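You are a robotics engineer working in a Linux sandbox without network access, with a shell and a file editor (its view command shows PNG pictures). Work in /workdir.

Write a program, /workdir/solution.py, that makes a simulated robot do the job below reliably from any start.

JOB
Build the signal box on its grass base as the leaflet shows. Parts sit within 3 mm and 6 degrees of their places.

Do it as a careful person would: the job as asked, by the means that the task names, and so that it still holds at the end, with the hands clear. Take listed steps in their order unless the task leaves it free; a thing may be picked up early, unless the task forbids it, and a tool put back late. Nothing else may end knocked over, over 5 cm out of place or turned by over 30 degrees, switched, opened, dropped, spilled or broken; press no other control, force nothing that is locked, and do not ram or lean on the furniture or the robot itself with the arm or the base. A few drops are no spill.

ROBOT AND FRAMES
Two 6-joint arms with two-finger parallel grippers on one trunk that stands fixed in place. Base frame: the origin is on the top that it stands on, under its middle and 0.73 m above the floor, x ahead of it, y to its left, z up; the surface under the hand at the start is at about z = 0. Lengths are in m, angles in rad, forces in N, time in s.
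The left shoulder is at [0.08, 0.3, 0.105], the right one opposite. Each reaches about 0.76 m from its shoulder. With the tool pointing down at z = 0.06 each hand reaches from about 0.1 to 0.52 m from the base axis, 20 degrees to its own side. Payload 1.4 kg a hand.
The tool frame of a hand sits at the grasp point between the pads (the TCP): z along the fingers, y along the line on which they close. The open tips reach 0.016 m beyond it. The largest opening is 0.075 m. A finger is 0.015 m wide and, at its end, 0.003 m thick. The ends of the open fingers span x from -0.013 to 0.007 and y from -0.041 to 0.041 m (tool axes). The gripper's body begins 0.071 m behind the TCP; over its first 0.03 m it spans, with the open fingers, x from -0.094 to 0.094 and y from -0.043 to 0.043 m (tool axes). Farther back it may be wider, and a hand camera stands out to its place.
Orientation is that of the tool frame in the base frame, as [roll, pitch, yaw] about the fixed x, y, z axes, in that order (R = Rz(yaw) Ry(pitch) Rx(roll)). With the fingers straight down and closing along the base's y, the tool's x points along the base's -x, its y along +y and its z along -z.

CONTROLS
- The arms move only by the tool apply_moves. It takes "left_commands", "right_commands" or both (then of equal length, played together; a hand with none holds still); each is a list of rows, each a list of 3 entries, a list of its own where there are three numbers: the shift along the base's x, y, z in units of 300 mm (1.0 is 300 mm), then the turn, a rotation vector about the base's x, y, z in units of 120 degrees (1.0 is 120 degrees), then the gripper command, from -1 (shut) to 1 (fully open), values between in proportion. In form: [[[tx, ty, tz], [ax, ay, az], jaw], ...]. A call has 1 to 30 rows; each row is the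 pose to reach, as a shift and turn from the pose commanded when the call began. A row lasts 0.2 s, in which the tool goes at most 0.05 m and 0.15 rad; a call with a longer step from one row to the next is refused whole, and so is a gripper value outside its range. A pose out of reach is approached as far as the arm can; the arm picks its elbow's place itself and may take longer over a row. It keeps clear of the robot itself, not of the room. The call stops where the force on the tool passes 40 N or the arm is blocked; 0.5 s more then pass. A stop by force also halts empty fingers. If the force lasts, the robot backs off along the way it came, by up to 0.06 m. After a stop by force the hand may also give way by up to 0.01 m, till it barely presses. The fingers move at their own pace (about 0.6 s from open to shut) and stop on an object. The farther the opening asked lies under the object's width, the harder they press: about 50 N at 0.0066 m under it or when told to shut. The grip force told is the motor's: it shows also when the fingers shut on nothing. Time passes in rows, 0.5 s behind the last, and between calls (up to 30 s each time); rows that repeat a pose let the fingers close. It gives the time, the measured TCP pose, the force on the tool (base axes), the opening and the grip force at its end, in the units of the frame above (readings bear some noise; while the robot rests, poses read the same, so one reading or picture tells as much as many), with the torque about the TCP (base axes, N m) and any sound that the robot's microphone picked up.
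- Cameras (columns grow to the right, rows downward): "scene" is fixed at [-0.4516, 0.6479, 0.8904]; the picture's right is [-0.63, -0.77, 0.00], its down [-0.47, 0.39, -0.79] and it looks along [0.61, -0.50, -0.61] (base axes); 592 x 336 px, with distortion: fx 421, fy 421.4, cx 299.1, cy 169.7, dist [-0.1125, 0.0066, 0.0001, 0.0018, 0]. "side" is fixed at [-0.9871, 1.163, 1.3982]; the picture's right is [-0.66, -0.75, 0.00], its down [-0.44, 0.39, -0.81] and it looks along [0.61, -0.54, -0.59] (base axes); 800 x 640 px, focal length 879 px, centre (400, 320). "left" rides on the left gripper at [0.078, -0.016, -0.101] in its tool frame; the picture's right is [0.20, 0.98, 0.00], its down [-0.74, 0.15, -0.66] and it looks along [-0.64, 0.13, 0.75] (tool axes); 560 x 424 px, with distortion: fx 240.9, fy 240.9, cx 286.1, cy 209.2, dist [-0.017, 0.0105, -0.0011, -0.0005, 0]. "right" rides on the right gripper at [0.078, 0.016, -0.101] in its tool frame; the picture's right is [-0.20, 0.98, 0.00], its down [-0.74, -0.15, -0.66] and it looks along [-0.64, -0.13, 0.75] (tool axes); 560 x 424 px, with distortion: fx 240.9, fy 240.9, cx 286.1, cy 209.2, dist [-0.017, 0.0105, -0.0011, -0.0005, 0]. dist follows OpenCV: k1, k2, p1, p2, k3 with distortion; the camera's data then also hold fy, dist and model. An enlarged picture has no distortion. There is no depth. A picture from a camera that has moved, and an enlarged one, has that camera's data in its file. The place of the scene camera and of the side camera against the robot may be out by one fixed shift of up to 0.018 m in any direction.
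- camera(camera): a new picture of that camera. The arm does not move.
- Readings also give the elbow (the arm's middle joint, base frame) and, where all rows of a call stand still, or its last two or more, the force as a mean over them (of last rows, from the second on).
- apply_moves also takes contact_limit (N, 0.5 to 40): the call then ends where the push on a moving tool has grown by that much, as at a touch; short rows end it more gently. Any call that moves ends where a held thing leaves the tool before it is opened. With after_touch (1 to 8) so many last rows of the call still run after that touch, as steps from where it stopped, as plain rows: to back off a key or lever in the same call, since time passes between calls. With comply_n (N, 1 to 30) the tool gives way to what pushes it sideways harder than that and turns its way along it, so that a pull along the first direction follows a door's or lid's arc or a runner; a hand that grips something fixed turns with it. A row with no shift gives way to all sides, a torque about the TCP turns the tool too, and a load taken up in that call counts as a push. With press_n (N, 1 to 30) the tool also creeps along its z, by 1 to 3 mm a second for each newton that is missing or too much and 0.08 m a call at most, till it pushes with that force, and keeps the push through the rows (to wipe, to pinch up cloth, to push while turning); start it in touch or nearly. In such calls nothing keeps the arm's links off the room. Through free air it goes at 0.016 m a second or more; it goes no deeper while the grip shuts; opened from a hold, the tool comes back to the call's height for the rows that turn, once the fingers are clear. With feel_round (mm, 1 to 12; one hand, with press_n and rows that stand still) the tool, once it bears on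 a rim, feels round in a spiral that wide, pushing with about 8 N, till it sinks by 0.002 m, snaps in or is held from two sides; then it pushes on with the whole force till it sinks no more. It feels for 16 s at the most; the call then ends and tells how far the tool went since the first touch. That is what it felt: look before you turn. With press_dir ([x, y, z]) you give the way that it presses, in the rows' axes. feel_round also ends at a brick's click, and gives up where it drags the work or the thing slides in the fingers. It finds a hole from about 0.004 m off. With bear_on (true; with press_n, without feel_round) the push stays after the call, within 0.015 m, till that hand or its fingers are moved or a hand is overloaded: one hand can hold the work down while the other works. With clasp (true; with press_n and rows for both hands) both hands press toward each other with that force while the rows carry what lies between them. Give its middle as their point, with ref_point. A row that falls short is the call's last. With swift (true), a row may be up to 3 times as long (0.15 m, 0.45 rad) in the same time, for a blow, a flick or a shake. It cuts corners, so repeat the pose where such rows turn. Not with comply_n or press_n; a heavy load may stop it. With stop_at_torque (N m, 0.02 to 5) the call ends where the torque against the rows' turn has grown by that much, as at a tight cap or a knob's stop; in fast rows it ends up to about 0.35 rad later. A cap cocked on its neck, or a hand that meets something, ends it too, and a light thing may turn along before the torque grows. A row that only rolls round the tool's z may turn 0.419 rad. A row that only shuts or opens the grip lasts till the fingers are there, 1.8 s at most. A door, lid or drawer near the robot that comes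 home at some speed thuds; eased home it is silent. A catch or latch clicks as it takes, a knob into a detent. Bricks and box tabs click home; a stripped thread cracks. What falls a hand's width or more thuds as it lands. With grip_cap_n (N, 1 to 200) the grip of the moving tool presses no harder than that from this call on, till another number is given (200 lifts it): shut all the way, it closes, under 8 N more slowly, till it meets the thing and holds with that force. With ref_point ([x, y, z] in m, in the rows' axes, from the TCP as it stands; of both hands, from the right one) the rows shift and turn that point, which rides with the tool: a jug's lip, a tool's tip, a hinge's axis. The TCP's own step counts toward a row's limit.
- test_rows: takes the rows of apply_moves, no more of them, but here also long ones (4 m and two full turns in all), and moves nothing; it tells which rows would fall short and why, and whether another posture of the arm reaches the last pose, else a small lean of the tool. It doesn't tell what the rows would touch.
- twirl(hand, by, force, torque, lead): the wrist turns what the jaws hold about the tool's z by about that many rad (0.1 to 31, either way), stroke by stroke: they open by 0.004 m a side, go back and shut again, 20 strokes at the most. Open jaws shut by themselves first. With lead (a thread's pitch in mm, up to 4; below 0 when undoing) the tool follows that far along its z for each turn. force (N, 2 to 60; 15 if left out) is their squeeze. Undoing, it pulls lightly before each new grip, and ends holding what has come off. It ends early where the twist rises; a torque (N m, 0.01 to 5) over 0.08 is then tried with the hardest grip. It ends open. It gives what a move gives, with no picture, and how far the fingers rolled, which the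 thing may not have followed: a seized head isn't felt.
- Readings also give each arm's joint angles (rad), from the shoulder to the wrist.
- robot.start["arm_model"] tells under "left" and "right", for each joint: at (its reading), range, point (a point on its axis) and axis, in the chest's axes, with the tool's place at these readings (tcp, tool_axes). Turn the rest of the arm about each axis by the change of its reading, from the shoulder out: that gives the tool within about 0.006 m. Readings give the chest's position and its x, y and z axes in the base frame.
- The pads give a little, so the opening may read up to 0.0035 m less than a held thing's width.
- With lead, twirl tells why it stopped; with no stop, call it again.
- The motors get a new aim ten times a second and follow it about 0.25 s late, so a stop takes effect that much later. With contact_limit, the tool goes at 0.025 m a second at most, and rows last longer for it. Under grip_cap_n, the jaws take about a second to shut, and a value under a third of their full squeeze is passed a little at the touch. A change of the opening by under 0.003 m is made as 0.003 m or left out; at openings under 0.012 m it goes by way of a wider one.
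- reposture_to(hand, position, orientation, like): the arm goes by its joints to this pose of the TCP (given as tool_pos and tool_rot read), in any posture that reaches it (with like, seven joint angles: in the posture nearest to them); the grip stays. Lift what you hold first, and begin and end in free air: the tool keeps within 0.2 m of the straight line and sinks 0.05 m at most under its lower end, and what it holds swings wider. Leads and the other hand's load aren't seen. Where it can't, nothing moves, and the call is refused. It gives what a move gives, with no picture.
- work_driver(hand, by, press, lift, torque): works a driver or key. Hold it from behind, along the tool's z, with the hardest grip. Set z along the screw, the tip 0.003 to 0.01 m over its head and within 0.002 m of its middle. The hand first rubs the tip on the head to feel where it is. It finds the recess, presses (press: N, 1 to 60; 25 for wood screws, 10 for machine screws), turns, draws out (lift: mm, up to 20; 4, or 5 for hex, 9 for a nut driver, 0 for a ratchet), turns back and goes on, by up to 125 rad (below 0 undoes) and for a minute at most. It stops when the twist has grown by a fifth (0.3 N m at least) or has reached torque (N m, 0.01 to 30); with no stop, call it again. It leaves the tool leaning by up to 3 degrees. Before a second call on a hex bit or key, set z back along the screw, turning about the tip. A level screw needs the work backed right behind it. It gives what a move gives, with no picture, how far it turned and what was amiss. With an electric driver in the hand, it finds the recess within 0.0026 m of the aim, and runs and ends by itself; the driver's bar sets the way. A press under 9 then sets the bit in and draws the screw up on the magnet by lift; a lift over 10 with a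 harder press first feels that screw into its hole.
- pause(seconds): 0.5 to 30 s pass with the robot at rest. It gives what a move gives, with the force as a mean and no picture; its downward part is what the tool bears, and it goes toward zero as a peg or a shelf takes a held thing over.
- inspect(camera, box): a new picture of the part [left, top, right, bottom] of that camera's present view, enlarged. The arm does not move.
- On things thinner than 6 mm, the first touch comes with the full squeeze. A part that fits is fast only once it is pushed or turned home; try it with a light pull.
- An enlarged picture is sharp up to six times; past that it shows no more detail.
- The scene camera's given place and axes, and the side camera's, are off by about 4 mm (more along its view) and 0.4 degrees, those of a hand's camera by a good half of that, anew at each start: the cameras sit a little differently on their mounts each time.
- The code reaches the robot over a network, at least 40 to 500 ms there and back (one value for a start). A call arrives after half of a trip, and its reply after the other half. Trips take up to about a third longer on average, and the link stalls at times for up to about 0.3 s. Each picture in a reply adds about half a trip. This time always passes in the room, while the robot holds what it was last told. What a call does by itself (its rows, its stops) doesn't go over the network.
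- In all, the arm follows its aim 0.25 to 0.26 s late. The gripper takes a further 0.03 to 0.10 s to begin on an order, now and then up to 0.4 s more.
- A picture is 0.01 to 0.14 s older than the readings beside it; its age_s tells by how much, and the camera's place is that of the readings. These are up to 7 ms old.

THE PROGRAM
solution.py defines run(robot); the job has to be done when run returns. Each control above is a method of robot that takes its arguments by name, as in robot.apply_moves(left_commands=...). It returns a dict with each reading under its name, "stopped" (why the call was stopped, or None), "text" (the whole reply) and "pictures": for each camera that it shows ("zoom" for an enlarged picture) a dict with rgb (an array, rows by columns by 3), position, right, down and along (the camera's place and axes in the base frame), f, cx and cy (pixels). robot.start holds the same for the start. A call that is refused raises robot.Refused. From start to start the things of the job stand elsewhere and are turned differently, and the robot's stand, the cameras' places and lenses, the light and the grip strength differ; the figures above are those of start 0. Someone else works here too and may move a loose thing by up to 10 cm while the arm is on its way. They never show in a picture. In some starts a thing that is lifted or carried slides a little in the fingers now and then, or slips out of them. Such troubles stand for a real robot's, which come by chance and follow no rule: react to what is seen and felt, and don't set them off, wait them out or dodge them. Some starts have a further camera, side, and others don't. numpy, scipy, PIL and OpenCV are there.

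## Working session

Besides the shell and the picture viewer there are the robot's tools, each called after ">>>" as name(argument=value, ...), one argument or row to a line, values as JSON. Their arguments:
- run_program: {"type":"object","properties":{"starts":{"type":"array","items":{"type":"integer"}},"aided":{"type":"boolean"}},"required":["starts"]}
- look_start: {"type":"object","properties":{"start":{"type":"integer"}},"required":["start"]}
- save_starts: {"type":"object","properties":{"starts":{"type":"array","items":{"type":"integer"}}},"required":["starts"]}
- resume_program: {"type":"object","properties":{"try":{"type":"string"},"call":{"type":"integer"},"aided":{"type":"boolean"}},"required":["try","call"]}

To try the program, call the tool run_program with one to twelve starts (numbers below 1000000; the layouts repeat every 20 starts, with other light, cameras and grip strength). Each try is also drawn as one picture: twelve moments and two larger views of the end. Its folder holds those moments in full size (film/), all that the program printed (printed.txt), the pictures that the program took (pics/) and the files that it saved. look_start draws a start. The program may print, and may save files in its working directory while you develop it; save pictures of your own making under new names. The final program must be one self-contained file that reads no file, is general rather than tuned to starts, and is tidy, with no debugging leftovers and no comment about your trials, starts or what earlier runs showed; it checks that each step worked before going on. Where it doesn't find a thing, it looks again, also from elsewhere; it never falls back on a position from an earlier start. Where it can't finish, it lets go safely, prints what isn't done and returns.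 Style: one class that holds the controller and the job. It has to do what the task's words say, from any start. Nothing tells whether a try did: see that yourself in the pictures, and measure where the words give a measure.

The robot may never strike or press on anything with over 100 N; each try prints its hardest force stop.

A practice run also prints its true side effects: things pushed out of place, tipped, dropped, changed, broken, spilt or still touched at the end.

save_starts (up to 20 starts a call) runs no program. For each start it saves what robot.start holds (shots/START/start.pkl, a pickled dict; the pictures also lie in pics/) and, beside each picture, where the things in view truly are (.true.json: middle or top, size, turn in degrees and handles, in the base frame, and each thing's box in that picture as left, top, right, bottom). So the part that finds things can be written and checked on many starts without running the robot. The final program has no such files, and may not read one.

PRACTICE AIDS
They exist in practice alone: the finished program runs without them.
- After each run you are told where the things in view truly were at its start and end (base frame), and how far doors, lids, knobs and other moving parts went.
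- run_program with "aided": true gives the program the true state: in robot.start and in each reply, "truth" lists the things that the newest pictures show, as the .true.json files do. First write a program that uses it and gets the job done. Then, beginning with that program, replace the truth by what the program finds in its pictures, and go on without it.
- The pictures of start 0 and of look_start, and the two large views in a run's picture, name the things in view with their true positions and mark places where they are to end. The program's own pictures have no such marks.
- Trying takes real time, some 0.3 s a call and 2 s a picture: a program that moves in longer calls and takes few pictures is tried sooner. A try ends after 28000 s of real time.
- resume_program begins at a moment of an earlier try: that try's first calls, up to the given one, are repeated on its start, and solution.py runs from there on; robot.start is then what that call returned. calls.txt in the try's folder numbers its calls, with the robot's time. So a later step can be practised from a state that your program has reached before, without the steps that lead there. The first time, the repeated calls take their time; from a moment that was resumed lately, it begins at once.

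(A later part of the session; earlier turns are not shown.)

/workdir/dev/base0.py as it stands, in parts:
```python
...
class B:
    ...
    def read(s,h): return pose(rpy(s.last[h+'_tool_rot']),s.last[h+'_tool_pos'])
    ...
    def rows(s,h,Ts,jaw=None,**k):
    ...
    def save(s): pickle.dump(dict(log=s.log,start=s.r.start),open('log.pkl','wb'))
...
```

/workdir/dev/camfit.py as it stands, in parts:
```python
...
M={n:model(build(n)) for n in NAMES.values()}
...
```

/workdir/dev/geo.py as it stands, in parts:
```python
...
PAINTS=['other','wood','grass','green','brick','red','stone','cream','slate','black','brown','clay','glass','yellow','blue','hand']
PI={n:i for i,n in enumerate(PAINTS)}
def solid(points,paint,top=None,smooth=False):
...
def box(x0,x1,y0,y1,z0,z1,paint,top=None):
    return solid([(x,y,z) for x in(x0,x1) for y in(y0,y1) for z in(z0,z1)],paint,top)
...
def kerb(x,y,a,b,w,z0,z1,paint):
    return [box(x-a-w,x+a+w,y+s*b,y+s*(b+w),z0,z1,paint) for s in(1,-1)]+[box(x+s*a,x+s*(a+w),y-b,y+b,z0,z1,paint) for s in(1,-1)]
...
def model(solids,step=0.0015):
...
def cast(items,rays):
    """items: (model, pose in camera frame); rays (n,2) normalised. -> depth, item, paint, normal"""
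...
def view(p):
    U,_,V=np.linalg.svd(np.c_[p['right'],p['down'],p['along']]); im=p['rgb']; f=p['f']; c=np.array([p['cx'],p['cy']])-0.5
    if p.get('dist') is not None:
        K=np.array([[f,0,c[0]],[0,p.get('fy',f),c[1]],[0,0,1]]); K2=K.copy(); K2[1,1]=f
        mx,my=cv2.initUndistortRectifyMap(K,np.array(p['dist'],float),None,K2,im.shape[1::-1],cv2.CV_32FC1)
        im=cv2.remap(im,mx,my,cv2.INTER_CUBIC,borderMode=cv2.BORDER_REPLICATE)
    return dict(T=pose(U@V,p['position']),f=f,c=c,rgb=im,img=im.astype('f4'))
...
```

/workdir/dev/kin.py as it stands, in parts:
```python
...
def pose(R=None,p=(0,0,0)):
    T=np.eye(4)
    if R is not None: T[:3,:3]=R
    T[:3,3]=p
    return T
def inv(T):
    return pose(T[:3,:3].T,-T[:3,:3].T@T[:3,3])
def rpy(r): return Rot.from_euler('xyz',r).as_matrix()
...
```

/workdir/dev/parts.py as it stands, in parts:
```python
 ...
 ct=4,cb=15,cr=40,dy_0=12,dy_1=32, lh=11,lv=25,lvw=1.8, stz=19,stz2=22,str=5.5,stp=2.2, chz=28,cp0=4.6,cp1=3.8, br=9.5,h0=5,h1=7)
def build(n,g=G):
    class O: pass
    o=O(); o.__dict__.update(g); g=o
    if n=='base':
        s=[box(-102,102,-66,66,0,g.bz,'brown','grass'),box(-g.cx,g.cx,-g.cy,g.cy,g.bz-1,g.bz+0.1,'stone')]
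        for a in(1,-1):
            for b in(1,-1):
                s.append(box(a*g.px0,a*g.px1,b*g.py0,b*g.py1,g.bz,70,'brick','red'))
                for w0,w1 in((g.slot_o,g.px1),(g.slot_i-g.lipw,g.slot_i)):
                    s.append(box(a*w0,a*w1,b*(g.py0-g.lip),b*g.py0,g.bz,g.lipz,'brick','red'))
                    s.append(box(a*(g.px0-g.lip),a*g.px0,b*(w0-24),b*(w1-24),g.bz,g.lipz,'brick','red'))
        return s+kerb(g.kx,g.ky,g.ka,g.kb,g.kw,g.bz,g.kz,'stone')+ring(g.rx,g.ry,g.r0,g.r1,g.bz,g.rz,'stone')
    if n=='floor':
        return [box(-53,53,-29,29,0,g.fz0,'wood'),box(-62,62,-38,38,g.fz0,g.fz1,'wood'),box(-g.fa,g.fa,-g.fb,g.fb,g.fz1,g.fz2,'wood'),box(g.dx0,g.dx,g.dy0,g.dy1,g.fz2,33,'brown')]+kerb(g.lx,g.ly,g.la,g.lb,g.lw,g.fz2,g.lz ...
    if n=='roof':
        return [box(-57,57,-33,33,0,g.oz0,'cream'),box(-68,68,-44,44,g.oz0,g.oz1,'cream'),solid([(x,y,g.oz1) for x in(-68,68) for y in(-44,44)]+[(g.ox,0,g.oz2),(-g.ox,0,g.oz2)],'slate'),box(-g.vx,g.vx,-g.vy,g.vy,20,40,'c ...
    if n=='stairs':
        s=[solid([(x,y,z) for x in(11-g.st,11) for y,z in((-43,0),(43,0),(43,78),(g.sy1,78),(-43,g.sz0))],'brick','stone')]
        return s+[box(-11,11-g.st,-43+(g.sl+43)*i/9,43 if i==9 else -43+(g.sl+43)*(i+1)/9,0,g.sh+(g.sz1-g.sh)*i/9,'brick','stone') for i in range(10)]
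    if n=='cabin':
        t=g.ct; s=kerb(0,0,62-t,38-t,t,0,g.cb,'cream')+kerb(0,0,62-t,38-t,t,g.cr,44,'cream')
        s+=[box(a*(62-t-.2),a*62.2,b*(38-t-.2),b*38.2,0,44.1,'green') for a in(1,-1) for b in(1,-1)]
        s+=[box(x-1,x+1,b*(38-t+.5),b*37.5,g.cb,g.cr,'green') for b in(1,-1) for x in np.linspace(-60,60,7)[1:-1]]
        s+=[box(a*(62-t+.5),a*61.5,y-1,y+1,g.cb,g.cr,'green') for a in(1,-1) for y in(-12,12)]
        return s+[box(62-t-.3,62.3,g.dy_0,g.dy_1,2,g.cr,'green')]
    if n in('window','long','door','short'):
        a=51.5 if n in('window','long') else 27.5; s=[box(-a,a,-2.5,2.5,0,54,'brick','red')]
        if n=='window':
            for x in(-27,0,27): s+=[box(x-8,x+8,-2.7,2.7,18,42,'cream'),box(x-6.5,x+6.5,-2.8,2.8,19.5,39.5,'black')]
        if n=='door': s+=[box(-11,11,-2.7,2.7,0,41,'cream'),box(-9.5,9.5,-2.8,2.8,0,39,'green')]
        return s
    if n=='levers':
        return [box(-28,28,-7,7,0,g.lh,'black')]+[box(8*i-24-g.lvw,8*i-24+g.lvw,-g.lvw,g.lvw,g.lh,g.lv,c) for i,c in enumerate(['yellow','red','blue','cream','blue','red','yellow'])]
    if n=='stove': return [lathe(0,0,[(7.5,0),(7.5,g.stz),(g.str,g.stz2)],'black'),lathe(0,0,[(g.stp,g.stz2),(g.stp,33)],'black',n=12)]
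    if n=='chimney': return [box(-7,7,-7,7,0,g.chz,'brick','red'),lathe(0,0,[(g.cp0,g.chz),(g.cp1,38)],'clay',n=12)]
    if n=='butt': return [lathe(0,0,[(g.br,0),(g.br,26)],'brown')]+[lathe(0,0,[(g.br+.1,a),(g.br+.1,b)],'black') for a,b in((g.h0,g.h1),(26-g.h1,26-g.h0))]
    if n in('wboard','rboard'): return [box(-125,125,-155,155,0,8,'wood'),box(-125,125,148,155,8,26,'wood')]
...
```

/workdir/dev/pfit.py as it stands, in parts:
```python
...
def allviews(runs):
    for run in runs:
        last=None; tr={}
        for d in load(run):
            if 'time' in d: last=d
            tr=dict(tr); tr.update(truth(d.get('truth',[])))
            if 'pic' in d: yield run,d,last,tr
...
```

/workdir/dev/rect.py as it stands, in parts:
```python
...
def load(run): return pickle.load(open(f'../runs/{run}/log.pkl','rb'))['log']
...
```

View /workdir/pics/a.png

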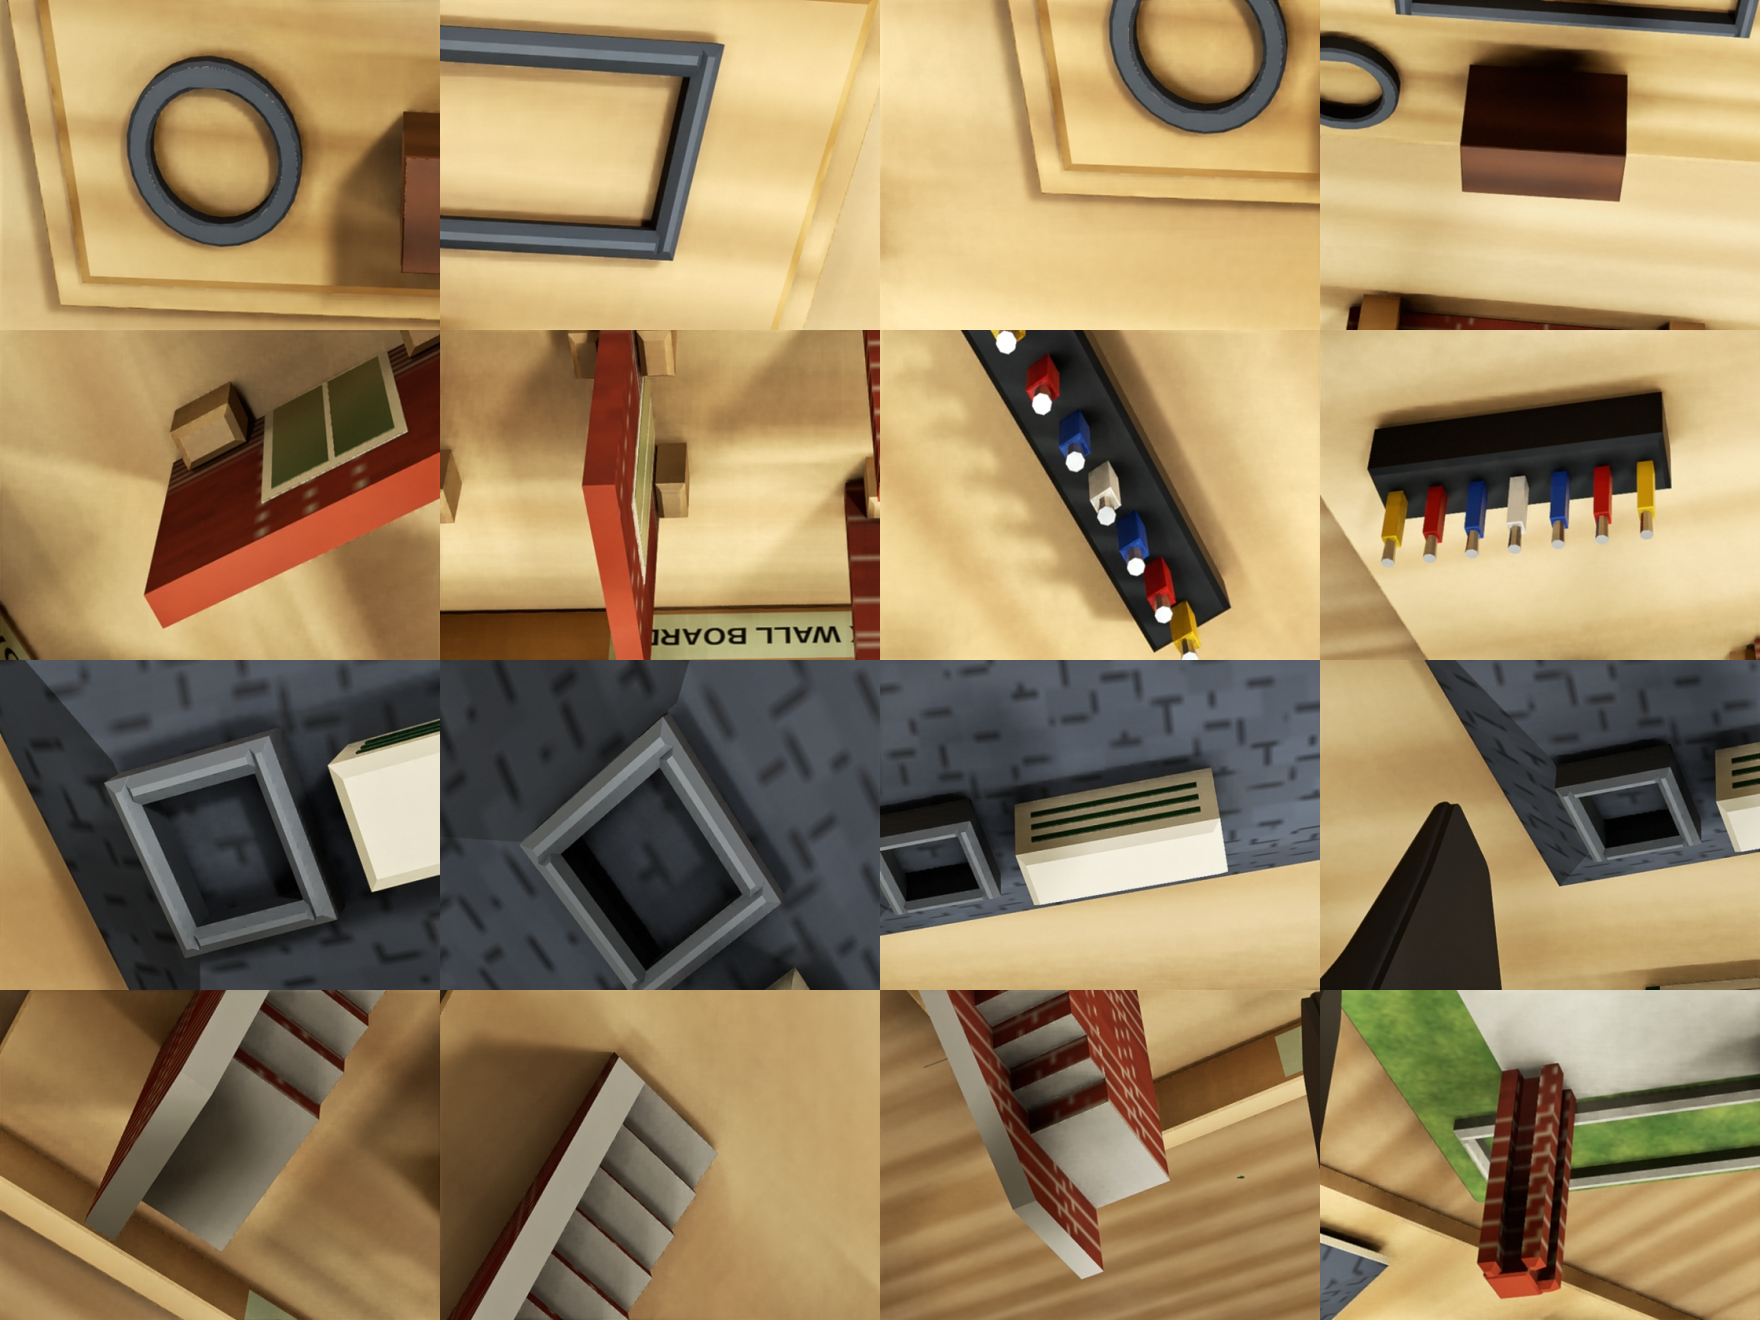

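```bash
cd /workdir/dev; python - <<'E'
import re
s=open('parts.py').read()
a=s.index('G=dict'); b=s.index('def build')
s=s[:a]+'''G=dict(bz=16,cx=62,cy=38,px0=52.5,px1=62.4,py0=28.5,py1=38.4,lip=4,lipw=3,lipz=68.5,kx=77.7,ky=-5.4,ka=12,kb=44,kw=3,kz=19.7,rx=-81,ry=-21,r0=10.5,r1=13.5,rz=20,
 fz0=4,fz1=7.5,fz2=11,fa=57.4,fb=33.4,dx=15.2,dy0=8.7,dy1=22.6,dx0=-15.6,lx=-10.3,ly=-16.5,la=29,lb=7.8,lw=3,lz=13.5,sx=37.8,sy=15,s0=8.4,s1=11.6,sz=13.7,
 oz0=4,oz1=6.8,oz2=28.5,ox=42.3,vx=17,vy=6.6,vz=39.3,qx=34,qa=8,qw=3,qz=33.4,
 st=5,sy1=17.6,sz1=62,sz0=21.5,sh=6.2,sl=18,
 ct=4,cb=14.8,cr=39.2,dy_0=12.7,dy_1=33, lh=11,lv=24,lvw=1.5, stz=19.5,stz2=22,str=5.8,stp=2.5, chz=28,cp0=4.5,cp1=4.2, br=9.5,h0=4.8,h1=6.8,
 wx=27,ww=8,wz0=18,wz1=42,dw=11,dz=41)
'''+s[b:]
a=s.index("                s.append(box(a*g.px0"); b=s.index("        return s+kerb(g.kx")
s=s[:a]+'''                s.append(box(a*g.px0,a*g.px1,b*g.py0,b*g.py1,g.bz,69.7,'brick','red'))
                s.append(box(a*(g.px0-g.lip),a*g.px0,b*(g.py0-g.lip),b*g.py0,g.bz,g.lipz,'brick','red'))
                s.append(box(a*(g.px1-g.lipw),a*g.px1,b*(g.py0-g.lip),b*g.py0,g.bz,g.lipz,'brick','red'))
                s.append(box(a*(g.px0-g.lip),a*g.px0,b*(g.py1-g.lipw),b*g.py1,g.bz,g.lipz,'brick','red'))
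'''+s[b:]
s=s.replace("20,40,'cream')","20,g.vz,'cream')")
s=s.replace("for x in(-27,0,27): s+=[box(x-8,x+8,-2.7,2.7,18,42,'cream'),box(x-6.5,x+6.5,-2.8,2.8,19.5,39.5,'black')]","for x in(-g.wx,0,g.wx): s+=[box(x-g.ww,x+g.ww,-2.7,2.7,g.wz0,g.wz1,'cream'),box(x-g.ww+1.5,x+g.ww-1.5,-2.8,2.8,g.wz0+1.5,g.wz1-1.5,'black')]")
s=s.replace("[box(-11,11,-2.7,2.7,0,41,'cream'),box(-9.5,9.5,-2.8,2.8,0,39,'green')]","[box(-g.dw,g.dw,-2.7,2.7,0,g.dz,'cream'),box(-g.dw+1.5,g.dw-1.5,-2.8,2.8,0,g.dz-1.5,'green')]")
s+='''
FINGER=[(-9,16,2.5),(6.5,16,2.5),(8,-12,7),(-33,-12,5),(8,-35,14.5),(-56,-38,10),(8,-76,31),(-94,-60,16),(-94,-76,31)]
def hand(op,m=0):
    return [solid([(x+m*np.sign(x+5),s*(op/2+y),z+m) for x,z,t in FINGER for y in(-m,t+m)],'hand') for s in(1,-1)]
'''
open('parts.py','w').write(s)
E
cat > t8.py <<'E'
from pfit import *
ims=[]
for run,d,last,tr in allviews(['006_start7']):
    if d.get('name')=='jaw':
        h=d['cam']; v=view(d['pic']); T=pose(rpy(last[h+'_tool_rot']),last[h+'_tool_pos']); op=last[h+'_opening']*1000
        m=model(hand(op)); u,w=np.meshgrid(np.arange(560),np.arange(424)); who=cast([(m,inv(v['T'])@T)],(np.c_[u.ravel(),w.ravel()]-v['c'])/v['f'])[1].reshape(424,560)
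        im=(255*(v['rgb']/255)**.6).astype('u1'); im[cv2.morphologyEx((who>=0).astype('u1'),cv2.MORPH_GRADIENT,np.ones((2,2)))>0]=(0,255,255); ims.append(im[120:]); print(h,op)
cv2.imwrite('../pics/a.png',np.vstack([np.hstack([ims[i] for i in r]) for r in((0,2,4),(5,7,9))])[...,::-1])
E
python t8.py
```

```text
left 75.1
left 49.0
left 25.9
left 5.8999999999999995
left 0.0
right 75.1
right 49.0
right 25.9
right 5.8999999999999995
right 0.0
```

View /workdir/pics/a.png

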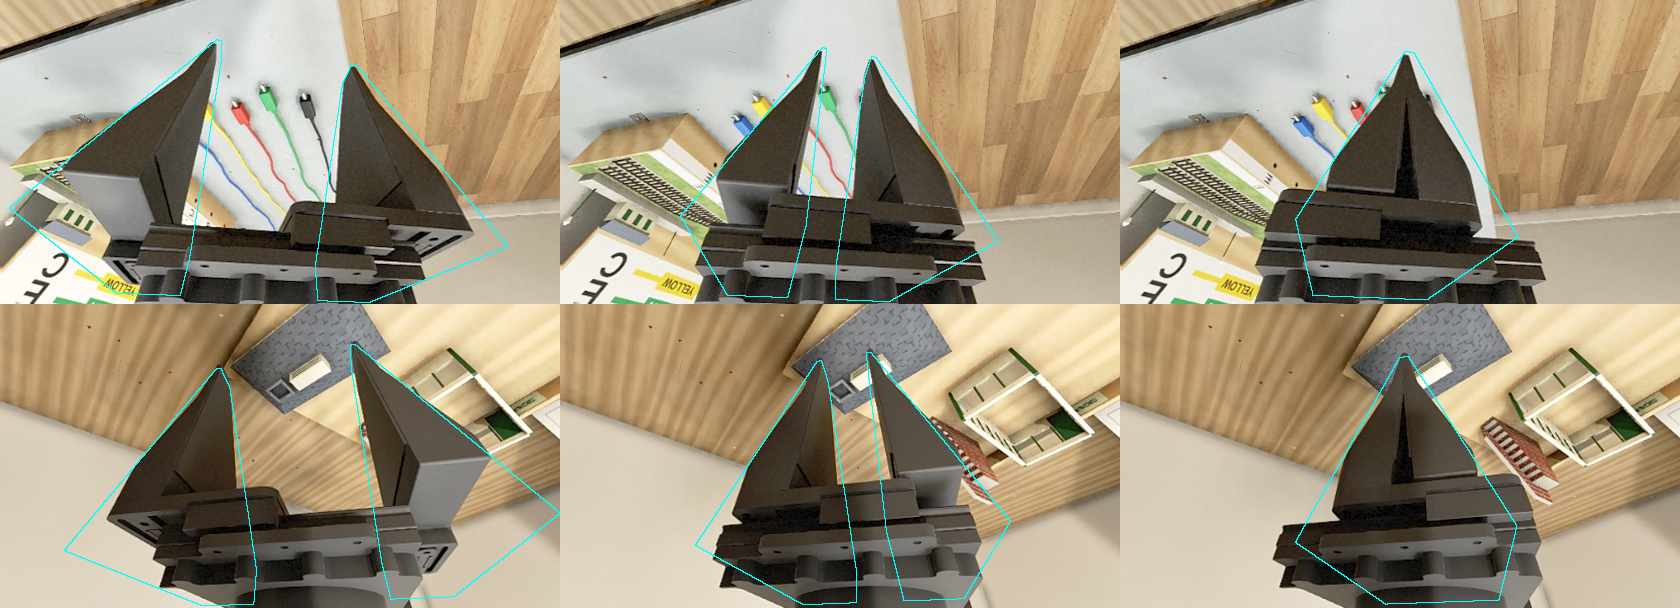

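```bash
cd /workdir/dev; cat >> parts.py <<'E'
def handm(op): return model(hand(op,1.0)+[box(-94,9,-op/2-33,op/2+33,-115,-62,'hand'),box(-94,9,-56,56,-115,-66,'hand')],step=1)
E
cat > col1.py <<'E'
from camfit import *
cf=pickle.load(open('cf1.pkl','rb'))+pickle.load(open('cf2.pkl','rb')); cf={(o['run'],o['n']):o for o in cf}
rng=np.random.default_rng(0); HM=handm(75); rows=[]
def labels(v,items):
    H,W=v['rgb'].shape[:2]; u,w=np.meshgrid(np.arange(W),np.arange(H)); rays=(np.c_[u.ravel(),w.ravel()]-v['c'])/v['f']
    o=[cast(items,rays[i:i+30000]) for i in range(0,len(rays),30000)]; return [np.concatenate(x).reshape(H,W,-1).squeeze() for x in zip(*o)]
def harvest(v,items,tag):
    dep,who,paint,nor=labels(v,items); img=cv2.GaussianBlur(v['img'],(0,0),.6); k=np.ones((5,5),'u1'); p8=paint.astype('u1')
    inner=(cv2.erode(p8,k)==cv2.dilate(p8,k)); med=np.median(v['img'].reshape(-1,3),0)
    for p in range(1,len(PAINTS)):
        y,x=np.nonzero(inner&(paint==p))
        if len(y): i=rng.choice(len(y),min(len(y),120),False); rows.append(np.c_[img[y[i],x[i]],np.tile(np.r_[med,p,tag],(len(i),1))])
if __name__=='__main__':
  tags={}
  for run,d,last,tr in allviews(['008_start100','008_start105','008_start106','008_start111','008_start113']):
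    if d.get('name') in('wide','survey') and cf[(run,d['n'])]['q']>.38 and d['n']%2:
        o=cf[(run,d['n'])]; v=view(d['pic']); items=[(M[k],inv(o['C'])@T) for k,T in tr.items()]+[(HM,inv(v['T'])@o['tool'])]
        harvest(v,items,tags.setdefault((run,d['cam']),len(tags)))
  D=np.concatenate(rows); np.save('col1.npy',D)
  L=np.log(D[:,:3]+8); a=L[:,0]-L[:,1]; b=L[:,1]-L[:,2]; c=L.mean(1); im=np.full((800,1600,3),255,'u1')
  cols=dict(wood=(220,170,90),grass=(80,200,0),green=(0,90,40),brick=(200,0,0),red=(255,120,120),stone=(160,160,160),cream=(230,230,0),slate=(60,80,220),black=(0,0,0),brown=(120,60,0),clay=(255,130,0),hand=(200,0,200),yellow=(200,200,0),blue=(0,0,255))
  for i in rng.permutation(len(D))[:40000]:
    k=cols[PAINTS[int(D[i,6])]]; cv2.circle(im,(int(330+a[i]*300),int(650-b[i]*380)),1,k,-1); cv2.circle(im,(int(1130+a[i]*300),int(780-(c[i]-2)*210)),1,k,-1)
  cv2.imwrite('../pics/a.png',im[...,::-1])
  for t in range(len(tags)):
    print(t,[(n,np.median(np.c_[a,b,c][(D[:,7]==t)&(D[:,6]==PI[n])],0).round(2).tolist()) for n in('wood','stone','grass','slate') if ((D[:,7]==t)&(D[:,6]==PI[n])).any()])
E
time python col1.py
```

```text
0 [('wood', [0.12999999523162842, 0.36000001430511475, 5.21999979019165]), ('stone', [0.009999999776482582, 0.10000000149011612, 5.260000228881836]), ('grass', [-0.20999999344348907, 0.7400000095367432, 4.71999979019165]), ('slate', [-0.05000000074505806, -0.03999999910593033, 4.610000133514404])]
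1 [('wood', [0.20000000298023224, 0.4399999976158142, 5.03000020980835]), ('stone', [0.07000000029802322, 0.15000000596046448, 5.039999961853027]), ('grass', [-0.17000000178813934, 0.800000011920929, 4.420000076293945]), ('slate', [-0.019999999552965164, -0.029999999329447746, 4.079999923706055])]
2 [('wood', [0.12999999523162842, 0.36000001430511475, 4.889999866485596]), ('stone', [0.009999999776482582, 0.10000000149011612, 4.989999771118164]), ('grass', [-0.20000000298023224, 0.7699999809265137, 4.340000152587891]), ('slate', [-0.05000000074505806, -0.029999999329447746, 4.309999942779541])]
3 [('wood', [0.1599999964237213, 0.4099999964237213, 5.25]), ('stone', [0.009999999776482582, 0.11999999731779099, 5.269999980926514]), ('grass', [-0.1899999976158142, 0.75, 4.860000133514404]), ('slate', [-0.029999999329447746, -0.029999999329447746, 4.210000038146973])]
4 [('wood', [0.10000000149011612, 0.30000001192092896, 5.289999961853027]), ('stone', [0.0, 0.05999999865889549, 5.309999942779541]), ('grass', [-0.2199999988079071, 0.7300000190734863, 4.690000057220459]), ('slate', [-0.05000000074505806, -0.05000000074505806, 4.46999979019165])]
5 [('wood', [0.14000000059604645, 0.3499999940395355, 5.039999961853027]), ('stone', [0.019999999552965164, 0.07000000029802322, 5.159999847412109]), ('grass', [-0.20999999344348907, 0.7699999809265137, 4.289999961853027]), ('slate', [-0.07000000029802322, -0.10000000149011612, 4.409999847412109])]
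6 [('wood', [0.14000000059604645, 0.3400000035762787, 5.260000228881836]), ('stone', [0.029999999329447746, 0.09000000357627869, 5.309999942779541]), ('grass', [-0.20000000298023224, 0.7300000190734863, 4.670000076293945]), ('slate', [-0.03999999910593033, -0.05000000074505806, 4.579999923706055])]
7 [('wood', [0.14000000059604645, 0.3199999928474426, 5.139999866485596]), ('stone', [0.019999999552965164, 0.05999999865889549, 5.210000038146973]), ('grass', [-0.20999999344348907, 0.7099999785423279, 4.650000095367432]), ('slate', [-0.05000000074505806, -0.09000000357627869, 4.400000095367432])]
8 [('wood', [0.1599999964237213, 0.3499999940395355, 5.210000038146973]), ('stone', [0.05999999865889549, 0.10000000149011612, 5.260000228881836]), ('grass', [-0.15000000596046448, 0.7599999904632568, 4.670000076293945]), ('slate', [-0.019999999552965164, -0.05999999865889549, 4.53000020980835])]
9 [('wood', [0.11999999731779099, 0.3400000035762787, 5.059999942779541]), ('stone', [-0.019999999552965164, 0.05999999865889549, 5.260000228881836]), ('grass', [-0.23999999463558197, 0.699999988079071, 4.710000038146973]), ('slate', [-0.10000000149011612, -0.10999999940395355, 4.289999961853027])]
real	0m17.442s
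user	0m15.829s
sys	0m1.022s
```

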